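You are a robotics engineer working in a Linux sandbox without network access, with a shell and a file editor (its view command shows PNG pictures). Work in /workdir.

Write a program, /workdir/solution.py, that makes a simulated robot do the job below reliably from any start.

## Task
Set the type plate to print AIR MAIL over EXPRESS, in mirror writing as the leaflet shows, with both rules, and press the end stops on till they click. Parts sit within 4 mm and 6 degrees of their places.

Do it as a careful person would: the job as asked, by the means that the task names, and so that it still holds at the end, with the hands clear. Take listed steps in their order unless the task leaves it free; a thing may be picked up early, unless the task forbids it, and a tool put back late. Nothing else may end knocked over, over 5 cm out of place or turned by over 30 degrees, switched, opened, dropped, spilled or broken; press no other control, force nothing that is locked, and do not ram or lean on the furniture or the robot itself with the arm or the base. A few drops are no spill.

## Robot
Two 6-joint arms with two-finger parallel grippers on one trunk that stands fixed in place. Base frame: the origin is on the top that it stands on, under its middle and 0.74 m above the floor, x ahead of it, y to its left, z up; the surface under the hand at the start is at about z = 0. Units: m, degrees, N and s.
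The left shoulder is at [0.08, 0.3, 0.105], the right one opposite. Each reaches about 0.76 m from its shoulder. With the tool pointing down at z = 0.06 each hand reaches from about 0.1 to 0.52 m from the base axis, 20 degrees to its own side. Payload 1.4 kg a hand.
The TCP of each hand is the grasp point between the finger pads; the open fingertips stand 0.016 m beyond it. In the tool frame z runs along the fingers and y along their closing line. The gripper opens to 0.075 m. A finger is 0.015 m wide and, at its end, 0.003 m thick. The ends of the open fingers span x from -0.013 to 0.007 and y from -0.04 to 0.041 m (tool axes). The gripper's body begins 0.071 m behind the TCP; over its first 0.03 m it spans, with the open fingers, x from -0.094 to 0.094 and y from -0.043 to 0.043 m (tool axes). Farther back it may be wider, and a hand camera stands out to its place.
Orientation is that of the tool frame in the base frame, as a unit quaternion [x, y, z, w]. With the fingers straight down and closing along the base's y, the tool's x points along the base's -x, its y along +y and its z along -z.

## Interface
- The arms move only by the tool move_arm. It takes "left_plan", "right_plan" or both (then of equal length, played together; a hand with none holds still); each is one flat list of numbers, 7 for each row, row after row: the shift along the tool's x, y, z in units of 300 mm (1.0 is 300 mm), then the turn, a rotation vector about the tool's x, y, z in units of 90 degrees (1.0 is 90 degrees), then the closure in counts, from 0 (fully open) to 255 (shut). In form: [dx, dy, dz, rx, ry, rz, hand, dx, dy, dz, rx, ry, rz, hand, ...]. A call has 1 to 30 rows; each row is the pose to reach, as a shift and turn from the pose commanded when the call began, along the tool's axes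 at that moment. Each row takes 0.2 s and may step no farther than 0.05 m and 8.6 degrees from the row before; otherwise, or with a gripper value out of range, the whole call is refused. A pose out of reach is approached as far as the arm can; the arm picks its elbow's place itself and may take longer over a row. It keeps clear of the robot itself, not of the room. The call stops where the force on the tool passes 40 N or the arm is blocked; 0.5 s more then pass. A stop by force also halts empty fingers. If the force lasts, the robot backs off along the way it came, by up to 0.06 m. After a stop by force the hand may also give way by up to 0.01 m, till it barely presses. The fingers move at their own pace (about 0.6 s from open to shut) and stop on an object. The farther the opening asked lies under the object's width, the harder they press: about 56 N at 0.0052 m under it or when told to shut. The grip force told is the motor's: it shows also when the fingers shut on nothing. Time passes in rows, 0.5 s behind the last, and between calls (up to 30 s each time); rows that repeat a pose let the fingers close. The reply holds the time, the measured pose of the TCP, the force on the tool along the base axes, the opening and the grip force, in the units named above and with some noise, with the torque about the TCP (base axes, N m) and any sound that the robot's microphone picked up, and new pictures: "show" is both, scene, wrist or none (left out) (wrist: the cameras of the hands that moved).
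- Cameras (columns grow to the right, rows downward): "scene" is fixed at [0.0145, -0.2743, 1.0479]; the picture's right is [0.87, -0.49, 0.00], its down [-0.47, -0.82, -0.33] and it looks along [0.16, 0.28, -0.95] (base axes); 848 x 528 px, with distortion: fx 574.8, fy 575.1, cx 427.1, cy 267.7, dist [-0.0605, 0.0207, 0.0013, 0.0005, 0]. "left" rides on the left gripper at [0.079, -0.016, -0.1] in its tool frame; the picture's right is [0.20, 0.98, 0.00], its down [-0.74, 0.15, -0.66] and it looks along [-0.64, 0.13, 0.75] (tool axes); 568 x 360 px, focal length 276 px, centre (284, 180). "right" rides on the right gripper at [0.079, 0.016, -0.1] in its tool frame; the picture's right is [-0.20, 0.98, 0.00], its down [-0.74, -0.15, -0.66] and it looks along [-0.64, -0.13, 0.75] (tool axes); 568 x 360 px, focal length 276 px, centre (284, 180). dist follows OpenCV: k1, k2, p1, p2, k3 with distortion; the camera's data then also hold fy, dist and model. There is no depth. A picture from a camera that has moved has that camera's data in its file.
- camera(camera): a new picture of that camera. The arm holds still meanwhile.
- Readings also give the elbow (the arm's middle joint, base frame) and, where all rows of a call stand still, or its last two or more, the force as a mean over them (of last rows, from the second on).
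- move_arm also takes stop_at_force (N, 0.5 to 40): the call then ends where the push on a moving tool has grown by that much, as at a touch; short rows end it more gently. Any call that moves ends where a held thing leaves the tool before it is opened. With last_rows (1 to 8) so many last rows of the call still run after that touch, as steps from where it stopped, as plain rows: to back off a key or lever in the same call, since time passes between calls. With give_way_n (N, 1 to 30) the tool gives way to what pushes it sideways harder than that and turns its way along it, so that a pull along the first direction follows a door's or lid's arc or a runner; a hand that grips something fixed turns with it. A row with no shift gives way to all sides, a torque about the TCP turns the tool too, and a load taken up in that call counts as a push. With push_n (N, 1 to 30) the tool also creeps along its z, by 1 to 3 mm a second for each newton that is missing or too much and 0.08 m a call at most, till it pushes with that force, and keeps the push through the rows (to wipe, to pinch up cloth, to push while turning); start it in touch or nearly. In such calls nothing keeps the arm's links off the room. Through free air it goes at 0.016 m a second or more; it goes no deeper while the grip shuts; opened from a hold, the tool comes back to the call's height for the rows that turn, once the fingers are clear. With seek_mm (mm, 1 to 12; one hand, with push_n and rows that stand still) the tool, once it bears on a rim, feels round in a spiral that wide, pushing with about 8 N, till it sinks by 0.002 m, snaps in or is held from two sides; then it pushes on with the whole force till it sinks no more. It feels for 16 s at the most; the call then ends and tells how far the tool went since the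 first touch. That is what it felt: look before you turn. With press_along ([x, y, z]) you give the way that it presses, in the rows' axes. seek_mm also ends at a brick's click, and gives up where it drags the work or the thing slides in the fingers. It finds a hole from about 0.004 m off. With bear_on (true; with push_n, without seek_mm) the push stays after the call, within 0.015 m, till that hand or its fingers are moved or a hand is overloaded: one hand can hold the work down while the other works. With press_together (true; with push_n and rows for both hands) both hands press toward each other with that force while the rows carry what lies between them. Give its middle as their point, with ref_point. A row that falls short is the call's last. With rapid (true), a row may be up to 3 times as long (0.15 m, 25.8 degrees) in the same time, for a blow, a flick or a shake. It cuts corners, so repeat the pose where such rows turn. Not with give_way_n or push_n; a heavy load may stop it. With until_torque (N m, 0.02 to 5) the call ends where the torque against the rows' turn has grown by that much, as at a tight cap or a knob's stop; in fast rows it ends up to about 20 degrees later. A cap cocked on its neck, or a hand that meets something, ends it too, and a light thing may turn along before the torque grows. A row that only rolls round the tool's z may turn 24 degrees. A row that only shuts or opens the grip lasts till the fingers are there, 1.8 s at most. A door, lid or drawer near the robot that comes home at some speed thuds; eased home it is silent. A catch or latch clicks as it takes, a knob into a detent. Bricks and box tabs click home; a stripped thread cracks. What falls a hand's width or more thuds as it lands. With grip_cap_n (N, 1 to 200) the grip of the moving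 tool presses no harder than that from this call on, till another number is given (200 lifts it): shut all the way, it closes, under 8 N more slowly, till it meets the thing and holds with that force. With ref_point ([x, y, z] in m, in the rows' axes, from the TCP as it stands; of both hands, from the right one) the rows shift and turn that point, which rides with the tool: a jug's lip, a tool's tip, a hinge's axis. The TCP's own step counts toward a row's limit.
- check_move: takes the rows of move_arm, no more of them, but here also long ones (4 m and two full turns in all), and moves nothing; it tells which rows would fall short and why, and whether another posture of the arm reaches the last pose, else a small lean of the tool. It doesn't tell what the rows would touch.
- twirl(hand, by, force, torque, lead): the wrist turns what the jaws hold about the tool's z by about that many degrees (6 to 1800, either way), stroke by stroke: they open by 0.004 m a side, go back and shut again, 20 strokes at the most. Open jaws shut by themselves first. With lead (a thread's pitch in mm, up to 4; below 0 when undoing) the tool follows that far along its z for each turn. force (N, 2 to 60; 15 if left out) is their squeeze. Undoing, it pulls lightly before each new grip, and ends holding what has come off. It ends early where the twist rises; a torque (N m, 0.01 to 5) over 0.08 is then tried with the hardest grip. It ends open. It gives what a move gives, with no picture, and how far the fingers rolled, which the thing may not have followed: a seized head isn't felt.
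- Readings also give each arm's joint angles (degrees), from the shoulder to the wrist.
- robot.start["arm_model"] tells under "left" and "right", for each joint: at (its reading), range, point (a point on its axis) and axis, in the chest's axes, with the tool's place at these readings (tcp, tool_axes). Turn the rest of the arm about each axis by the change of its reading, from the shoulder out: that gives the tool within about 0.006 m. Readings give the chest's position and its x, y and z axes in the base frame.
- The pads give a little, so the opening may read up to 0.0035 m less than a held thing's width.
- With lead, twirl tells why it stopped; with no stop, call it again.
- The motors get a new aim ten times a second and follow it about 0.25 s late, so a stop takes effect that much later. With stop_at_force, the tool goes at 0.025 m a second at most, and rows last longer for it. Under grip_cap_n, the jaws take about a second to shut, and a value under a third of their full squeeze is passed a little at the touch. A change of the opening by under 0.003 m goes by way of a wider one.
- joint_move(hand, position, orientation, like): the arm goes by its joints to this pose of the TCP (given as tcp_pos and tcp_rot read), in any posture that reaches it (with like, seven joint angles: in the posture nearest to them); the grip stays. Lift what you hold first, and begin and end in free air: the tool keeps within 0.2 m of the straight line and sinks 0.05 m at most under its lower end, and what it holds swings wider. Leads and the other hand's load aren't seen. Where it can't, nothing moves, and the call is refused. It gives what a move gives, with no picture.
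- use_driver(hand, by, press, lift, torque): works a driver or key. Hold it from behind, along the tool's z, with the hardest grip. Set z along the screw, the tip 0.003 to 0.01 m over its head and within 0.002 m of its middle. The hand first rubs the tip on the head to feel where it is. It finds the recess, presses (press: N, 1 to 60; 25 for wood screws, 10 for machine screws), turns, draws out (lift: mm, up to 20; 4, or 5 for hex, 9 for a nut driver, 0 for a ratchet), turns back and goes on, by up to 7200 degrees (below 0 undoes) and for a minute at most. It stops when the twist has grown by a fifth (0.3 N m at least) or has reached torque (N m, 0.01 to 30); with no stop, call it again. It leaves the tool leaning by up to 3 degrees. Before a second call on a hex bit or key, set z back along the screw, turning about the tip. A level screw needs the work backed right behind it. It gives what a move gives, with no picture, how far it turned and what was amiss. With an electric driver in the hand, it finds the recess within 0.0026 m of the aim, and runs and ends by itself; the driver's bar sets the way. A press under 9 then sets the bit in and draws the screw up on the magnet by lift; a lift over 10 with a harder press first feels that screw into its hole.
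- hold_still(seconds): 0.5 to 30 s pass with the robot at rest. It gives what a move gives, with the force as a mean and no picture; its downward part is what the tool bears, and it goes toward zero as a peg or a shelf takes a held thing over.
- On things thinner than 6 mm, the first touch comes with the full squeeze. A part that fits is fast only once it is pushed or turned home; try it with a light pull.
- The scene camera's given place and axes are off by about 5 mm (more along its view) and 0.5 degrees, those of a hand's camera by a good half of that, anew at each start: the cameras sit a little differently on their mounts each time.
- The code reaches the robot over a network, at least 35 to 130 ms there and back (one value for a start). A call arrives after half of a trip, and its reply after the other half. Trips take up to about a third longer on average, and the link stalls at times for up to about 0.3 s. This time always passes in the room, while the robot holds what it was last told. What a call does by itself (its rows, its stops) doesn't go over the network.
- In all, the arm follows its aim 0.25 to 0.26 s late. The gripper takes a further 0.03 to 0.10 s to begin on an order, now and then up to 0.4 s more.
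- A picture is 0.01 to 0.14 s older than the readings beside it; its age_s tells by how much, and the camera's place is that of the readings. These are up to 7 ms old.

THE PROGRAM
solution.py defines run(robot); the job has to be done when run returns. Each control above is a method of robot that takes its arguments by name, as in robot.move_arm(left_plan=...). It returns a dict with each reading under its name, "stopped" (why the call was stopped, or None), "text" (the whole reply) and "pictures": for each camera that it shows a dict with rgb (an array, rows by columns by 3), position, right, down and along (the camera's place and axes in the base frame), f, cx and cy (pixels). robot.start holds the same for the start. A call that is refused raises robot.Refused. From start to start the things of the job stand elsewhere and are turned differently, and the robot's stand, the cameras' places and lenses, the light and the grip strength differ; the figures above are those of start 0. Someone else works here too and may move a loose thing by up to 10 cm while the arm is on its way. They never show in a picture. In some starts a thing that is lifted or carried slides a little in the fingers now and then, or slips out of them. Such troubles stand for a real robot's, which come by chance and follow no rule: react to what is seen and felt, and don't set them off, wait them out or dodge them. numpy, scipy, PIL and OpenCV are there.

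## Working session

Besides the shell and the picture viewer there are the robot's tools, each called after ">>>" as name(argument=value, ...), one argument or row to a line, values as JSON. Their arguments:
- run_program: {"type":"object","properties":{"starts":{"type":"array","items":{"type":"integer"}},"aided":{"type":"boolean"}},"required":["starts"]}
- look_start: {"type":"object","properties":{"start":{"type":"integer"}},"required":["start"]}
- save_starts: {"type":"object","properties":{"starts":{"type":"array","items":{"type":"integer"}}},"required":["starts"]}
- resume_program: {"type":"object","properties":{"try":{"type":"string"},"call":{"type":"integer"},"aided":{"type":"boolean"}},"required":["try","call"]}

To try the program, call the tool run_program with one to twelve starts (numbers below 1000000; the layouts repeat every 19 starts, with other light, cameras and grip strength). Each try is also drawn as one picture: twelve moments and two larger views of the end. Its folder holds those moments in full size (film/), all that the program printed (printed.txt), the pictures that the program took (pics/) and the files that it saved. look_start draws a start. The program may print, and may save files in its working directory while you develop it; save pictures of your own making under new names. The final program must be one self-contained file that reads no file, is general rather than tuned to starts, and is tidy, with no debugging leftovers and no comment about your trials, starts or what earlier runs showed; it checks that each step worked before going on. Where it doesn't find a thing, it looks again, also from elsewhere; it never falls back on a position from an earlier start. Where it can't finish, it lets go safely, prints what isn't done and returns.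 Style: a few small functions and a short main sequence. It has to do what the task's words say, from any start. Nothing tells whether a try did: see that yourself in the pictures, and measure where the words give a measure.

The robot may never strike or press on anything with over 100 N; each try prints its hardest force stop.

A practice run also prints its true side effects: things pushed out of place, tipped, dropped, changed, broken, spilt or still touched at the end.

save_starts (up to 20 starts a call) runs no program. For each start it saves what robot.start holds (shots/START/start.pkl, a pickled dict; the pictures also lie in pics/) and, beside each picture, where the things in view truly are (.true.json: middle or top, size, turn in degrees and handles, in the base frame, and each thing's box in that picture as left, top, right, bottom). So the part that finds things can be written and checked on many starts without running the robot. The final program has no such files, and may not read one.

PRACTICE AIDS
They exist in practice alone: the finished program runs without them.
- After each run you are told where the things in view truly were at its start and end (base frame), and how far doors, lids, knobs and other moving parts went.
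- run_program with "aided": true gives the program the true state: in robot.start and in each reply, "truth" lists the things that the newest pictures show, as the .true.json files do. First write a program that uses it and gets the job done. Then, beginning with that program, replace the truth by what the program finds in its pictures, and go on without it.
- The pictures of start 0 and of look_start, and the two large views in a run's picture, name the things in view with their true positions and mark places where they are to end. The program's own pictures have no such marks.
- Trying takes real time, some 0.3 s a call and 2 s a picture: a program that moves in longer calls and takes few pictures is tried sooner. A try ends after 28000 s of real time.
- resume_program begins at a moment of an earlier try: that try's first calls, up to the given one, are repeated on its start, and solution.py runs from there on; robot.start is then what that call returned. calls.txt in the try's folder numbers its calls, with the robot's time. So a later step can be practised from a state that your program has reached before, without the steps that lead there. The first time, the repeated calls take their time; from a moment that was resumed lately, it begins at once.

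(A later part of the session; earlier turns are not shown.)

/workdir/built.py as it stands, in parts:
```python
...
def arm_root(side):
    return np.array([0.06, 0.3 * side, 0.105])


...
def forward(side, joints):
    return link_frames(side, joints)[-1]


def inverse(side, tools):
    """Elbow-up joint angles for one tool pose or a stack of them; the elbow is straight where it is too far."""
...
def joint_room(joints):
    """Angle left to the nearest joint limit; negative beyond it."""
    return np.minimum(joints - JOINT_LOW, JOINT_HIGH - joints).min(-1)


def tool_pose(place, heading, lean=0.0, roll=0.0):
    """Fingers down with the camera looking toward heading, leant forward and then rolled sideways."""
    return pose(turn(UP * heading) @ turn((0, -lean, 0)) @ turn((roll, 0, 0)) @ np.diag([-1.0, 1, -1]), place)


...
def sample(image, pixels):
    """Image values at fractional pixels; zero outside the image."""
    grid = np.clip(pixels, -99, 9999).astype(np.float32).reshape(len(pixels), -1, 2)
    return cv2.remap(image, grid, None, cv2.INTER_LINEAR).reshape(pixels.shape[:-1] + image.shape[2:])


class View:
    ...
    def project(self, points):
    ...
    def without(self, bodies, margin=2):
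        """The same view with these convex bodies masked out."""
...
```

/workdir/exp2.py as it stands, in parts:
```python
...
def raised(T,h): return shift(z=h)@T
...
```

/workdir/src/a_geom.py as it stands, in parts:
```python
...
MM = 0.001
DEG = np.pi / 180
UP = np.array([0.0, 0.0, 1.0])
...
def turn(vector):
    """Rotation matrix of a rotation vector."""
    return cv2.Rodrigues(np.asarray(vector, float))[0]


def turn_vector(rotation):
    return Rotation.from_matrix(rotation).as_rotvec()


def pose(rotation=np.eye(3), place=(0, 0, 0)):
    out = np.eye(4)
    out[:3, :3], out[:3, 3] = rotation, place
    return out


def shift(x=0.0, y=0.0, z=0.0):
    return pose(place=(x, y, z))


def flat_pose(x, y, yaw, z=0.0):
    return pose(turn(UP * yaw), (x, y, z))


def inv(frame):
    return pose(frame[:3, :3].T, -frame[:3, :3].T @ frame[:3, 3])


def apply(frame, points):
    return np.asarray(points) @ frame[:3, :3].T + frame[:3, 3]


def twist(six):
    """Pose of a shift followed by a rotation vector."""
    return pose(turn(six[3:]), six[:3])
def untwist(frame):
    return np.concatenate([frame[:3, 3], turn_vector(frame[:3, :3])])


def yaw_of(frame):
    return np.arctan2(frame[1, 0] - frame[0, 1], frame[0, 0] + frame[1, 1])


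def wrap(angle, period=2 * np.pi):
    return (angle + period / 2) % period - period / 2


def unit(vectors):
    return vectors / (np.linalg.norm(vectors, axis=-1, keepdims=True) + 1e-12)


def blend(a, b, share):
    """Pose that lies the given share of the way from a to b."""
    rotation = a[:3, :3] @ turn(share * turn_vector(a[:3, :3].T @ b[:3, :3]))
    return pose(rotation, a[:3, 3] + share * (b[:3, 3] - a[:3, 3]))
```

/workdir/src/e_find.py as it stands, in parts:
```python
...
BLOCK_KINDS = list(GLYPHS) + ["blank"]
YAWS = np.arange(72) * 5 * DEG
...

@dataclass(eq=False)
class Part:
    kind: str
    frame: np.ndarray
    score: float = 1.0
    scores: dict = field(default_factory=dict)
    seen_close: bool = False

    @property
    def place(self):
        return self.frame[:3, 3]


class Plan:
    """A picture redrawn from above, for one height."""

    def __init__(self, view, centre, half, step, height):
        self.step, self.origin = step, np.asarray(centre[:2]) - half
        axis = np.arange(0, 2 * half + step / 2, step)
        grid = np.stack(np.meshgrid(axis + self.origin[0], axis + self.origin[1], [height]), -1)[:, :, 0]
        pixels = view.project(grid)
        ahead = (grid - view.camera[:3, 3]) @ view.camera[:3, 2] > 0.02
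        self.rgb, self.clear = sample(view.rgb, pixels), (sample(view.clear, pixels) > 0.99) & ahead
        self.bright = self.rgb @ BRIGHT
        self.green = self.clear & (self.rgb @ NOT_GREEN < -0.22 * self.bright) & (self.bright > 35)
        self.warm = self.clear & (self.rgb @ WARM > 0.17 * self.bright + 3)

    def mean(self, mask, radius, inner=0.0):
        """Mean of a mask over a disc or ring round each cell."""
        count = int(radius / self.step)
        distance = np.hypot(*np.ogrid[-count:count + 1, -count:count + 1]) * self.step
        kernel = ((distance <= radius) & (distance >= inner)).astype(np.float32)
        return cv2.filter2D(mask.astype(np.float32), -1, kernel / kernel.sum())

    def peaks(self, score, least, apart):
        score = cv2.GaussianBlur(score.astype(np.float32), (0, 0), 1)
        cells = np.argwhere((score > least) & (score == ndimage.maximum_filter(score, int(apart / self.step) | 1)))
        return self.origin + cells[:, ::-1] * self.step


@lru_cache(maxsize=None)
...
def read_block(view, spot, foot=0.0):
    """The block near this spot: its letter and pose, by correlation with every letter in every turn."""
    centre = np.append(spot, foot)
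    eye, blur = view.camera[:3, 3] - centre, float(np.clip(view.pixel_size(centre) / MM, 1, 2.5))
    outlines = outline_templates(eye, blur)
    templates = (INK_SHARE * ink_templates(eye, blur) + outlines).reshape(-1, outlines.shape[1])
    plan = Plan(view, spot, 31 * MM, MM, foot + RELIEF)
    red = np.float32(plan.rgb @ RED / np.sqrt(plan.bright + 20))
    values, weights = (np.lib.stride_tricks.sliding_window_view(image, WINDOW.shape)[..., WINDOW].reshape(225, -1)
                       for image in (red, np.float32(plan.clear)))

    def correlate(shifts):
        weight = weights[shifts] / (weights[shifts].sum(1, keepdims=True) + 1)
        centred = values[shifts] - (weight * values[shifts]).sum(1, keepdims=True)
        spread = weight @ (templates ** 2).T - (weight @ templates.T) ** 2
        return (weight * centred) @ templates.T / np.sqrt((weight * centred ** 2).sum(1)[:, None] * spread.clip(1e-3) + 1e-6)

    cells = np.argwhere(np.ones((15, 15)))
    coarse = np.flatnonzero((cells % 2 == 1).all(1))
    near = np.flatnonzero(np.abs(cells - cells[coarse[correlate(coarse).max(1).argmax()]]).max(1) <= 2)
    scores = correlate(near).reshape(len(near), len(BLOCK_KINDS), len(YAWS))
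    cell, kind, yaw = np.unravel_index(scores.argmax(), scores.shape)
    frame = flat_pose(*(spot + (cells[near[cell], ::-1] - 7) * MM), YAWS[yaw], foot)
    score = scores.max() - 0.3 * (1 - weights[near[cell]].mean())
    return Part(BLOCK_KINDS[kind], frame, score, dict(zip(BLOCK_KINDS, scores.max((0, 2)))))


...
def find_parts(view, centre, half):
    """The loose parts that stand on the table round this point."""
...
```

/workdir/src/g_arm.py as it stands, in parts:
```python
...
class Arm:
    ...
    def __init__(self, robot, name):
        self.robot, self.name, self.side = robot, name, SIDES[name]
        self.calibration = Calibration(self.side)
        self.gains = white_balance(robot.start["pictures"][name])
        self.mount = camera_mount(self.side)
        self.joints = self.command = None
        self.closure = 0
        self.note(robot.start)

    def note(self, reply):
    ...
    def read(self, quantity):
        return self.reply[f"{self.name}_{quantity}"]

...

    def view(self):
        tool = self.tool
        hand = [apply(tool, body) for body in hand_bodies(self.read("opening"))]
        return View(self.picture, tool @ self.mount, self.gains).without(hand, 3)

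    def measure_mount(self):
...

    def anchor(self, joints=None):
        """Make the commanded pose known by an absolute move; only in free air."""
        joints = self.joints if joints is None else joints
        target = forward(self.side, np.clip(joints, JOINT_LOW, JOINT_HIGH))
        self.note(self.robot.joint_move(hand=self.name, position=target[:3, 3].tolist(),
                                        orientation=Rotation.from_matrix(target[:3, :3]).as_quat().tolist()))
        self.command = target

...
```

```bash
cd /workdir; python3 - <<'E'
s=open('src/e_find.py').read()
a=s.index('@dataclass(eq=False)'); b=s.index('class Plan:')
s=s[:a]+'''@dataclass(eq=False)
class Part:
    """A loose part; a block's evidence tells how well each letter in each yaw has matched it."""
    kind: str
    frame: np.ndarray
    score: float = 1.0
    evidence: np.ndarray = None
    seen_close: bool = False
    failures: list = field(default_factory=list)
    regrips: int = 0

    @property
    def place(self):
        return self.frame[:3, 3]

    @property
    def shape(self):
        return SHAPES[self.kind]

    def alike(self):
        """All the frames in which it looks the same."""
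        return np.array([self.frame @ flat_pose(0, 0, 2 * np.pi * k / self.shape.turns) for k in range(self.shape.turns)])

    def matches(self, other):
        same_sort = self.kind == other.kind or (self.kind in BLOCK_KINDS and other.kind in BLOCK_KINDS)
        return same_sort and np.linalg.norm(self.place - other.place) < 24 * MM

    def merge(self, other):
        """Take in a new sighting; a clear one that is at odds with the earlier ones replaces them."""
        yaw = yaw_of(other.frame)
        if self.kind in BLOCK_KINDS:
            at_odds = other.evidence.flat[self.evidence.argmax()] < other.evidence.max() * (1 - 0.1 / other.score)
            self.evidence = other.evidence + (0 if at_odds and other.score > 0.92 else self.evidence)
            kind, turn_index = np.unravel_index(self.evidence.argmax(), self.evidence.shape)
            self.kind, yaw = BLOCK_KINDS[kind], YAWS[turn_index]
        change = 0 if self.kind == "stop" else wrap(yaw - yaw_of(self.frame), 2 * np.pi / self.shape.turns)
        self.frame = flat_pose(*other.place[:2], yaw_of(self.frame) + change, other.place[2])

    def put_at(self, frame):
        if self.kind in BLOCK_KINDS:
            self.evidence = np.roll(self.evidence, round((yaw_of(frame) - yaw_of(self.frame)) / YAWS[1]), 1)
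        self.frame = frame


'''+s[b:]
s=s.replace('''    score = scores.max() - 0.3 * (1 - weights[near[cell]].mean())
    return Part(BLOCK_KINDS[kind], frame, score, dict(zip(BLOCK_KINDS, scores.max((0, 2)))))''','''    visible = weights[near[cell]].mean()
    trust = (unit(eye)[2] * visible ** 2) ** 2 / blur
    return Part(BLOCK_KINDS[kind], frame, scores.max() - 0.3 * (1 - visible), trust * scores.max(0))''')
open('src/e_find.py','w').write(s)

s=open('src/g_arm.py').read()
a=s.index('    def anchor(self')
s=s[:a]+'''    def anchor(self):
        """Make the commanded pose known by an absolute move; only in free air."""
        target = forward(self.side, np.clip(self.joints, JOINT_LOW, JOINT_HIGH))
        self.note(self.robot.joint_move(hand=self.name, position=target[:3, 3].tolist(), like=list(self.read("joint angles")),
                                        orientation=Rotation.from_matrix(target[:3, :3]).as_quat().tolist()))
        self.command, self.adrift = target, False

    def command_for(self, target, trim=False):
        """The pose to command for a true pose; with trim, the present lag is made up for."""
        lag = inverse(self.side, self.command) - self.joints if trim else 0
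        return forward(self.side, np.clip(self.calibration.joints(target) + lag, JOINT_LOW, JOINT_HIGH))

    def send(self, commands, step=30 * MM, rest=0, look=False, **options):
        """Go through these commanded poses in short rows; False if the arm was stopped."""
        poses = [self.command]
        for command in commands:
            start, way = poses[-1], untwist(inv(poses[-1]) @ command)
            count = int(max(np.linalg.norm(way[:3]) / step, np.linalg.norm(way[3:]) / (7.5 * DEG))) + 1
            poses += [blend(start, command, (k + 1) / count) for k in range(count)]
        poses = poses[1:] + poses[-1:] * rest
        while poses:
            batch, poses = poses[:30], poses[30:]
            rows = [np.append(untwist(inv(self.command) @ row) / np.repeat([0.3, np.pi / 2], 3), self.closure) for row in batch]
            show = "wrist" if look and not poses else "none"
            self.note(self.robot.move_arm(**{f"{self.name}_plan": np.ravel(rows).tolist()}, show=show, **options))
            self.command = batch[-1]
            if self.reply["stopped"] or "push_n" in options:
                trace("stopped", self, self.reply["stopped"], self.read("wrist_force"))
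                self.command, self.adrift = forward(self.side, self.joints), True
            if self.reply["stopped"]:
                return False
        return True

    def move(self, target, trim=False, **options):
        return self.send([self.command_for(target, trim)], **options)

    def rise(self, height, **options):
        return self.send([raised(self.command, height)], **options)

    def open_to(self, opening):
        """Set the opening for the moves that follow."""
        self.closure = int(round(255 * np.clip(1 - opening / FULL_OPENING, 0, 1)))

    def grip(self, opening, **options):
        self.open_to(opening)
        return self.send([], rest=3, **options)
'''
s=s.replace('''        self.joints = self.command = None
        self.closure = 0
        self.note(robot.start)
''','''        self.joints, self.closure, self.adrift = None, 0, True
        self.note(robot.start)
        self.command = forward(self.side, self.joints)
''')
s=s.replace('''    def view(self):
        tool = self.tool
''','''    def view(self):
        if not self.picture:
            self.picture = self.robot.camera(camera=self.name)["pictures"][self.name]
        tool = self.tool
''')
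open('src/g_arm.py','w').write(s)
s=open('src/a_geom.py').read()
s=s.replace('''def inv(frame):''','''def raised(frames, height):
    return shift(z=height) @ frames


def levelled(frame, z=0.0):
    return flat_pose(*frame[:2, 3], yaw_of(frame), z)


def inv(frame):''')
open('src/a_geom.py','w').write(s)
E
cat > src/h_bench.py <<'E'
# ---------------------------------------------------------------- the map of the table

AREA_CENTRE, AREA_HALF, CELL = np.array([0.3, 0.0]), 0.8, 5 * MM
AREA_SHAPE = (round(2 * AREA_HALF / CELL) + 1,) * 2
SET_HULL = box(*PLATE_HALF, 0, PLATE_FLOOR + RELIEF)


def map_value(grid, points):
    cells = np.clip(np.round((points[..., :2] - AREA_CENTRE + AREA_HALF) / CELL).astype(int), 0, AREA_SHAPE[0] - 1)
    return grid[cells[..., 1], cells[..., 0]]


def box_distance(points, frame, hull):
    local = apply(inv(frame), points)
    return np.linalg.norm(np.maximum(np.maximum(local - hull.max(0), hull.min(0) - local), 0), axis=-1)


def is_bare(view, part):
    """Whether the picture shows the table where this part should be."""
    pixels = view.project(apply(part.frame, part.shape.corners * [0.6, 0.6, 0.4] + UP * 6 * MM))
    pixels = np.linspace(pixels, pixels[::-1], 7)
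    colours, clear = sample(view.rgb, pixels), sample(view.clear, pixels) > 0.99
    green = colours @ NOT_GREEN < -0.22 * (colours @ BRIGHT)
    return clear.mean() > 0.5 and green[clear].mean() > 0.8


class Bench:
    """What is known of the table: the plate, the parts set in it, the loose parts, free ground and tall things."""

    def __init__(self):
        self.plate, self.placed, self.parts = None, [], []
        self.known, self.green, self.white = np.zeros((3,) + AREA_SHAPE, bool)
        self.free_room = self.tall_room = None

    def note_ground(self, view):
        """Map the bare table, and the white boards and walls that stand round it."""
        plan = Plan(view, AREA_CENTRE, AREA_HALF, CELL, 0.0)
        self.known |= plan.clear
        self.green[plan.clear] = plan.green[plan.clear]
        self.white[plan.clear] = (~plan.green & ~plan.warm & (plan.bright > 150))[plan.clear]
        white = self.white.copy()
        if self.plate is not None:
            cells = np.argwhere(white)
            points = np.column_stack([plan.origin + cells[:, ::-1] * CELL, np.zeros(len(cells))])
            white[tuple(cells[box_distance(points, self.plate, PLATE_HULL) < 25 * MM].T)] = False
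        white = white[tuple(ndimage.distance_transform_edt(~self.known, return_distances=False, return_indices=True))]
        white = cv2.morphologyEx(np.uint8(white), cv2.MORPH_CLOSE, np.ones((9, 9)))
        tall = cv2.morphologyEx(white, cv2.MORPH_OPEN, np.ones((9, 9))) > 0
        self.tall_room = (ndimage.distance_transform_edt(~tall) - ndimage.distance_transform_edt(tall)) * CELL
        self.free_room = ndimage.distance_transform_edt(ndimage.median_filter(self.green, 3)) * CELL

    def note_parts(self, view, centre, half):
        """Bring the loose parts round this point up to date; returns those that were seen."""
        if self.plate is not None:
            view = view.without([apply(self.plate, PLATE_HULL)] + self.placed_hulls(self.plate), 0)
        seen = []
        for found in find_parts(view, centre, half):
            part = next((part for part in self.parts if part.matches(found)), found)
            if part is found:
                self.parts.append(found)
            else:
                part.merge(found)
            seen.append(part)
        rules = [part for part in self.parts if part.kind == "rule"]
        self.parts = [part for part in self.parts if (part in seen or not is_bare(view, part)) and (
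            part in rules or all(box_distance(part.place, rule.frame, rule.shape.hull) > 8 * MM for rule in rules))]
        return [part for part in seen if part in self.parts]

    def forget(self, part):
        self.parts = [other for other in self.parts if other is not part]

    def placed_hulls(self, plate):
        return [apply(plate @ part.frame, part.shape.hull) for part in self.placed]

    def low_room(self, points, but=None):
        """Distance from these points to the table and to all that lies on it."""
        boxes = [(part.frame, part.shape.hull) for part in self.parts if part is not but] + [(self.plate, PLATE_HULL)]
        boxes += [(self.plate @ part.frame, part.shape.hull) for part in self.placed]
        return np.min([points[..., 2]] + [box_distance(points, frame, hull) for frame, hull in boxes], 0)

    def free_frames(self, kind):
        """Poses on a grid, twelve yaws for each spot, and how much room a part would have in them."""
        spots = np.mgrid[0.12:0.66:0.045, -0.54:0.55:0.045].reshape(2, -1).T
        spots = spots[map_value(self.free_room, spots) > 30 * MM]
        frames = np.array([[flat_pose(*spot, yaw) for yaw in YAWS[::6]] for spot in spots]).reshape(-1, 12, 4, 4)
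        outline = np.linspace(SHAPES[kind].hull[:4], SHAPES[kind].hull[[1, 2, 3, 0]], 5).reshape(-1, 3)
        points = frames[..., None, :3, 3] + outline @ frames[..., :3, :3].swapaxes(-1, -2)
        room = np.minimum(map_value(self.free_room, points), self.low_room(points + UP * 0.3) * 0 + 1)
        for frame, hull in [(part.frame, part.shape.hull) for part in self.parts] + [(self.plate, PLATE_HULL)]:
            room = np.minimum(room, box_distance(points, frame, hull))
        room = room.min(-1)
        keep = room.max(1) > 18 * MM
        return frames[keep], room[keep]
E
python3 - <<'E'
s=open('/workdir/src/h_bench.py').read()
a=s.index('    def low_room('); 
s=s[:a]+'''    def room(self, points, but=None):
        """Distance from these points to all that lies on the table."""
        boxes = [(part.frame, part.shape.hull) for part in self.parts if part is not but] + [(self.plate, PLATE_HULL)]
        boxes += [(self.plate @ part.frame, part.shape.hull) for part in self.placed]
        return np.min([box_distance(points, frame, hull) for frame, hull in boxes], 0)

    def free_frames(self, kind):
        """Poses on the bare table, twelve yaws for each spot, and the room that a part would have in them."""
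        spots = np.mgrid[0.12:0.66:0.045, -0.54:0.55:0.045].reshape(2, -1).T
        spots = spots[map_value(self.free_room, spots) > 30 * MM]
        frames = np.array([[flat_pose(*spot, yaw) for yaw in YAWS[::6]] for spot in spots]).reshape(-1, 12, 4, 4)
        foot = box(*SHAPES[kind].half, 0, 0)[:4]
        points = apply(frames, np.linspace(foot, np.roll(foot, 1, 0), 5).reshape(-1, 3))
        room = np.minimum(map_value(self.free_room, points), self.room(points)).min(-1)
        keep = room.max(1) > 18 * MM
        return frames[keep], room[keep]
'''
s=s.replace("SET_HULL = box(*PLATE_HALF, 0, PLATE_FLOOR + RELIEF)\n","")
open('/workdir/src/h_bench.py','w').write(s)
s=open('/workdir/src/a_geom.py').read()
s=s.replace('''def apply(frame, points):
    return np.asarray(points) @ frame[:3, :3].T + frame[:3, 3]
''','''def apply(frame, points):
    """Points given in a frame, or a list of them given in each of a stack of frames."""
    if frame.ndim > 2:
        return points @ frame[..., :3, :3].swapaxes(-1, -2) + frame[..., None, :3, 3]
    return np.asarray(points) @ frame[:3, :3].T + frame[:3, 3]
''')
open('/workdir/src/a_geom.py','w').write(s)
E
cat > src/i_plan.py <<'E'
# ---------------------------------------------------------------- choosing grips and paths

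HOVER, TIP_HEIGHT, FINGER_GAP = 50 * MM, 11 * MM, 8 * MM
REGRIP_COST, TOO_COSTLY = 1.0, 40.0
PAD = np.array([[7, 0, -20], [7, 0, 16], [-5.5, 0, 16], [-37.4, 0, -20]]) * MM
# Points of the hand in the tool frame, their radius, and how far they keep from an upright post of the robot.
HAND_POINTS = np.array([[0, 0, 0], [-30, 0, -40], [85, 0, -112], [-40, 0, -85]]) * MM
HAND_RADII = np.array([28, 45, 35, 58]) * MM
POST_DISTANCES = np.array([95, 95, 88, 120]) * MM
BOARD_SLOPE = 0.2


@dataclass(eq=False)
class Grip:
    """The tool's pose in the frame of a part, the width held, and whether the part can be set in the plate so."""
    tool: np.ndarray
    width: float
    cost: float
    sets: bool


@dataclass
class Move:
    """A pick; the part then goes to a spot on the table for a new grip or, with no spot, into the plate."""
    cost: float
    arm: Arm
    part: Part
    frame: np.ndarray
    grip: Grip
    spot: np.ndarray


def pad_pose(lean):
    """Tool pose at which the pads lie over the middle of a part, their tips above the rim of a channel."""
    tool = tool_pose((0, 0, 0), 0, lean)
    outline = apply(tool, np.linspace(PAD[:-1], PAD[1:], 40).reshape(-1, 3))
    height = TIP_HEIGHT - outline[:, 2].min()
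    touching = outline[outline[:, 2] + height <= BODY, 0]
    return shift(-(touching.min() + touching.max()) / 2, 0, height) @ tool


@lru_cache(maxsize=None)
def grips_for(kind):
    """A rule is held off its middle, so that the camera sees one end of it."""
    grips = []
    for quarter in range(0, 4, 1 if kind in BLOCK_KINDS else 2):
        for lean in (-30, -15, 0, 15, 25, 35, 45):
            tool = flat_pose(0, 0, quarter * np.pi / 2) @ shift(-30 * MM * (kind == "rule")) @ pad_pose(lean * DEG)
            sets = quarter % 2 == 0 and (15 if kind in BLOCK_KINDS else 0) <= lean <= 35
            grips.append(Grip(tool, 2 * SHAPES[kind].half[1 - quarter % 2], 0.3 * ((lean - 12) / 30) ** 2, sets))
    return grips


def squeeze(room, comfort):
    """A cost that is nought with comfortable room, one with none, and grows fast beyond."""
    return np.clip(1 - room / comfort, 0, None) ** 3


def board_room(bench, side, tools, joints):
    """Distance of the hand and the wrist's motor from the boards, which lean backward."""
    swing, pitch = joints[..., 0], joints[..., 1:4].sum(-1)
    outward = np.stack([np.cos(swing) * np.sin(pitch), np.sin(swing) * np.sin(pitch), np.cos(pitch)], -1)
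    motor = apply(tools, -(TOOL_OFFSET @ TOOL_AXES)[None]) + 0.06 * outward[..., None, :]
    points = np.concatenate([apply(tools, HAND_POINTS), motor], -2)
    return (map_value(bench.tall_room, points) + BOARD_SLOPE * points[..., 2] - np.append(HAND_RADII, 0.04)).min(-1)


def pose_cost(arm, bench, tools):
    """How near a stack of tool poses comes to the joints' limits, the robot itself and the boards."""
    joints = arm.calibration.joints(tools)
    cost = np.where(joint_room(joints) < 1.5 * DEG, 1e3, 3 * squeeze(joint_room(joints), 16 * DEG))
    points = apply(tools, HAND_POINTS)[..., :2]
    for post, more in ((arm_root(arm.side), 0), (np.zeros(3), 0), (arm_root(-arm.side), 30 * MM)):
        cost += 4 * squeeze((np.linalg.norm(points - post[:2], axis=-1) - POST_DISTANCES - more).min(-1), 20 * MM)
    return cost + 3 * squeeze(board_room(bench, arm.side, tools, joints), 30 * MM)


def grip_cost(arm, bench, frames, grip, but=None, in_plate=False):
    """Cost of holding a part so, in each of a stack of poses, and of lifting it from there."""
    tools = frames @ grip.tool
    cost = grip.cost + np.maximum(pose_cost(arm, bench, tools), pose_cost(arm, bench, raised(tools, HOVER)))
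    camera = apply(tools, np.array([[75, 0, -100]]) * MM)
    cost += 3 * squeeze(np.minimum(bench.room(camera, but), camera[..., 2])[..., 0] - 22 * MM, 12 * MM)
    if in_plate:
        return cost
    across = grip.width / 2 + FINGER_GAP + 3 * MM
    fingers = np.array([[x, sign * across, z] for x, z in ((0, 12 * MM), (-15 * MM, 0)) for sign in (1, -1)])
    return cost + 3 * squeeze(bench.room(apply(tools, fingers), but).min(-1) - 7 * MM, 8 * MM)


def plan_move(bench, arms, parts, slot):
    """The first move on the cheapest way of one of these like parts to its slot, with up to two regrips."""
    kind = parts[0].kind
    ways = [(arm, grip) for arm in arms for grip in grips_for(kind)]
    goal = (bench.plate @ slot)[None]
    setting = np.array([grip_cost(arm, bench, goal, grip, in_plate=True)[0] if grip.sets else np.inf for arm, grip in ways])
    picking = [np.array([grip_cost(arm, bench, part.alike(), grip, part) + 2 * part.failures.count((arm, grip))
                         for arm, grip in ways]) for part in parts]
    staging, spots = np.full(len(ways), np.inf), [None] * len(ways)
    if min((costs.min(1) + setting).min() for costs in picking) > setting.min() + REGRIP_COST:
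        staging, spots = staging_costs(bench, ways, kind, setting)
    moves = []
    for part, costs in zip(parts, picking):
        regrip = staging + REGRIP_COST * (1 + part.regrips)
        total = costs + np.minimum(setting, regrip)[:, None]
        way, alike = np.unravel_index(total.argmin(), total.shape)
        spot = spots[way] if regrip[way] < setting[way] else None
        moves.append(Move(total.min(), ways[way][0], part, part.alike()[alike], ways[way][1], spot))
    return min(moves, key=lambda move: move.cost)


def staging_costs(bench, ways, kind, setting):
    """For each way to hold a part: the cost of going on by way of a spot on the table, and the best spot."""
    frames, room = bench.free_frames(kind)
    if not len(frames):
        return np.full(len(ways), np.inf), [None] * len(ways)
    holding = np.array([grip_cost(arm, bench, frames, grip) for arm, grip in ways])
    lying = 2 * squeeze(room - 15 * MM, 25 * MM) + 0.3 * np.linalg.norm(frames[..., :2, 3] - bench.plate[:2, 3], axis=-1)
    onward = setting
    for _ in range(2):
        value = (holding + onward[:, None, None]).min(0)
        value = np.min([np.roll(value, 12 * k // SHAPES[kind].turns, 1) for k in range(SHAPES[kind].turns)], 0)
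        via = (holding + lying + value).reshape(len(ways), -1)
        onward = np.minimum(setting, via.min(1) + REGRIP_COST)
    return via.min(1), frames.reshape(-1, 4, 4)[via.argmin(1)]


def polar(side, tool):
    """A tool pose as swing, radius, height, heading against the swing, and tilt."""
    out = tool[:3, 3] - arm_root(side)
    swing, heading = np.arctan2(out[1], out[0]), yaw_of(tool @ np.diag([-1.0, 1, -1, 1]))
    tilt = turn_vector(turn(-UP * heading) @ tool[:3, :3] @ np.diag([-1.0, 1, -1]))
    return np.array([swing, np.hypot(*out[:2]), tool[2, 3], wrap(heading - swing), *tilt])


def from_polar(side, numbers):
    swing, radius, height, heading = numbers[:4]
    place = arm_root(side) * [1, 1, 0] + [radius * np.cos(swing), radius * np.sin(swing), height]
    return pose(turn(UP * (swing + heading)) @ turn(numbers[4:]) @ np.diag([-1.0, 1, -1]), place)


def plan_path(arm, bench, goal):
    """Poses round the arm's axis to the goal, bowed in or out as far as it takes to keep clear."""
    first, last = polar(arm.side, arm.tool), polar(arm.side, goal)
    count = int(max(np.linalg.norm(goal[:3, 3] - arm.tool[:3, 3]) / 0.05, abs(last[3] - first[3]) / (20 * DEG))) + 1
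    shares = np.arange(1, count + 1)[:, None] / count
    bow = np.sqrt(np.sin(np.pi * shares).clip(0)) * np.eye(7)[1]
    depths = np.array([0, -0.03, 0.03, -0.06, 0.06, -0.1, -0.15])
    paths = np.array([[from_polar(arm.side, numbers) for numbers in first + shares * (last - first) + depth * bow]
                      for depth in depths])
    return paths[np.argmin(pose_cost(arm, bench, paths).mean(1) + 3 * np.abs(depths))]


def plan_look(arm, bench, point, height, aside=0.0):
    """Cost and pose for a steep look at a point, turned aside from the arm's direction by about that much."""
    swing = polar(arm.side, shift(*point))[0]
    options = np.array(list(itertools.product(np.radians(range(-105, 106, 15)), np.radians([-20, 0, 15, 30, 45]),
                                              (0, 0.04, 0.08, 0.13, 0.18))))
    tools = np.array([tool_pose(point, swing + heading, lean) for heading, lean, _ in options])
    tools[:, :2, 3] -= options[:, 2:] * np.column_stack([np.cos(swing + options[:, 0]), np.sin(swing + options[:, 0])])
    tools[:, 2, 3] = height
    cost = pose_cost(arm, bench, tools) + np.abs(options - [aside, 0, 0]) @ [0.4, 0.6, 6]
    return cost.min(), tools[cost.argmin()]


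def tucked_pose(side, swing):
    return from_polar(side, [swing, 0.225, 0.14, 0, 0, -25 * DEG, 0])


def parking_swing(arm, bench, widest=75 * DEG):
    """How far the tucked arm can swing outward before it nears a board or wall."""
    swings = arm.side * np.arange(0, widest + DEG, 5 * DEG)
    tools = np.array([tucked_pose(arm.side, swing) for swing in swings])
    room = board_room(bench, arm.side, tools, inverse(arm.side, tools))
    return swings[max(0, np.cumprod(room > 50 * MM).sum() - 1)]
E
```

```text
(no output)
```

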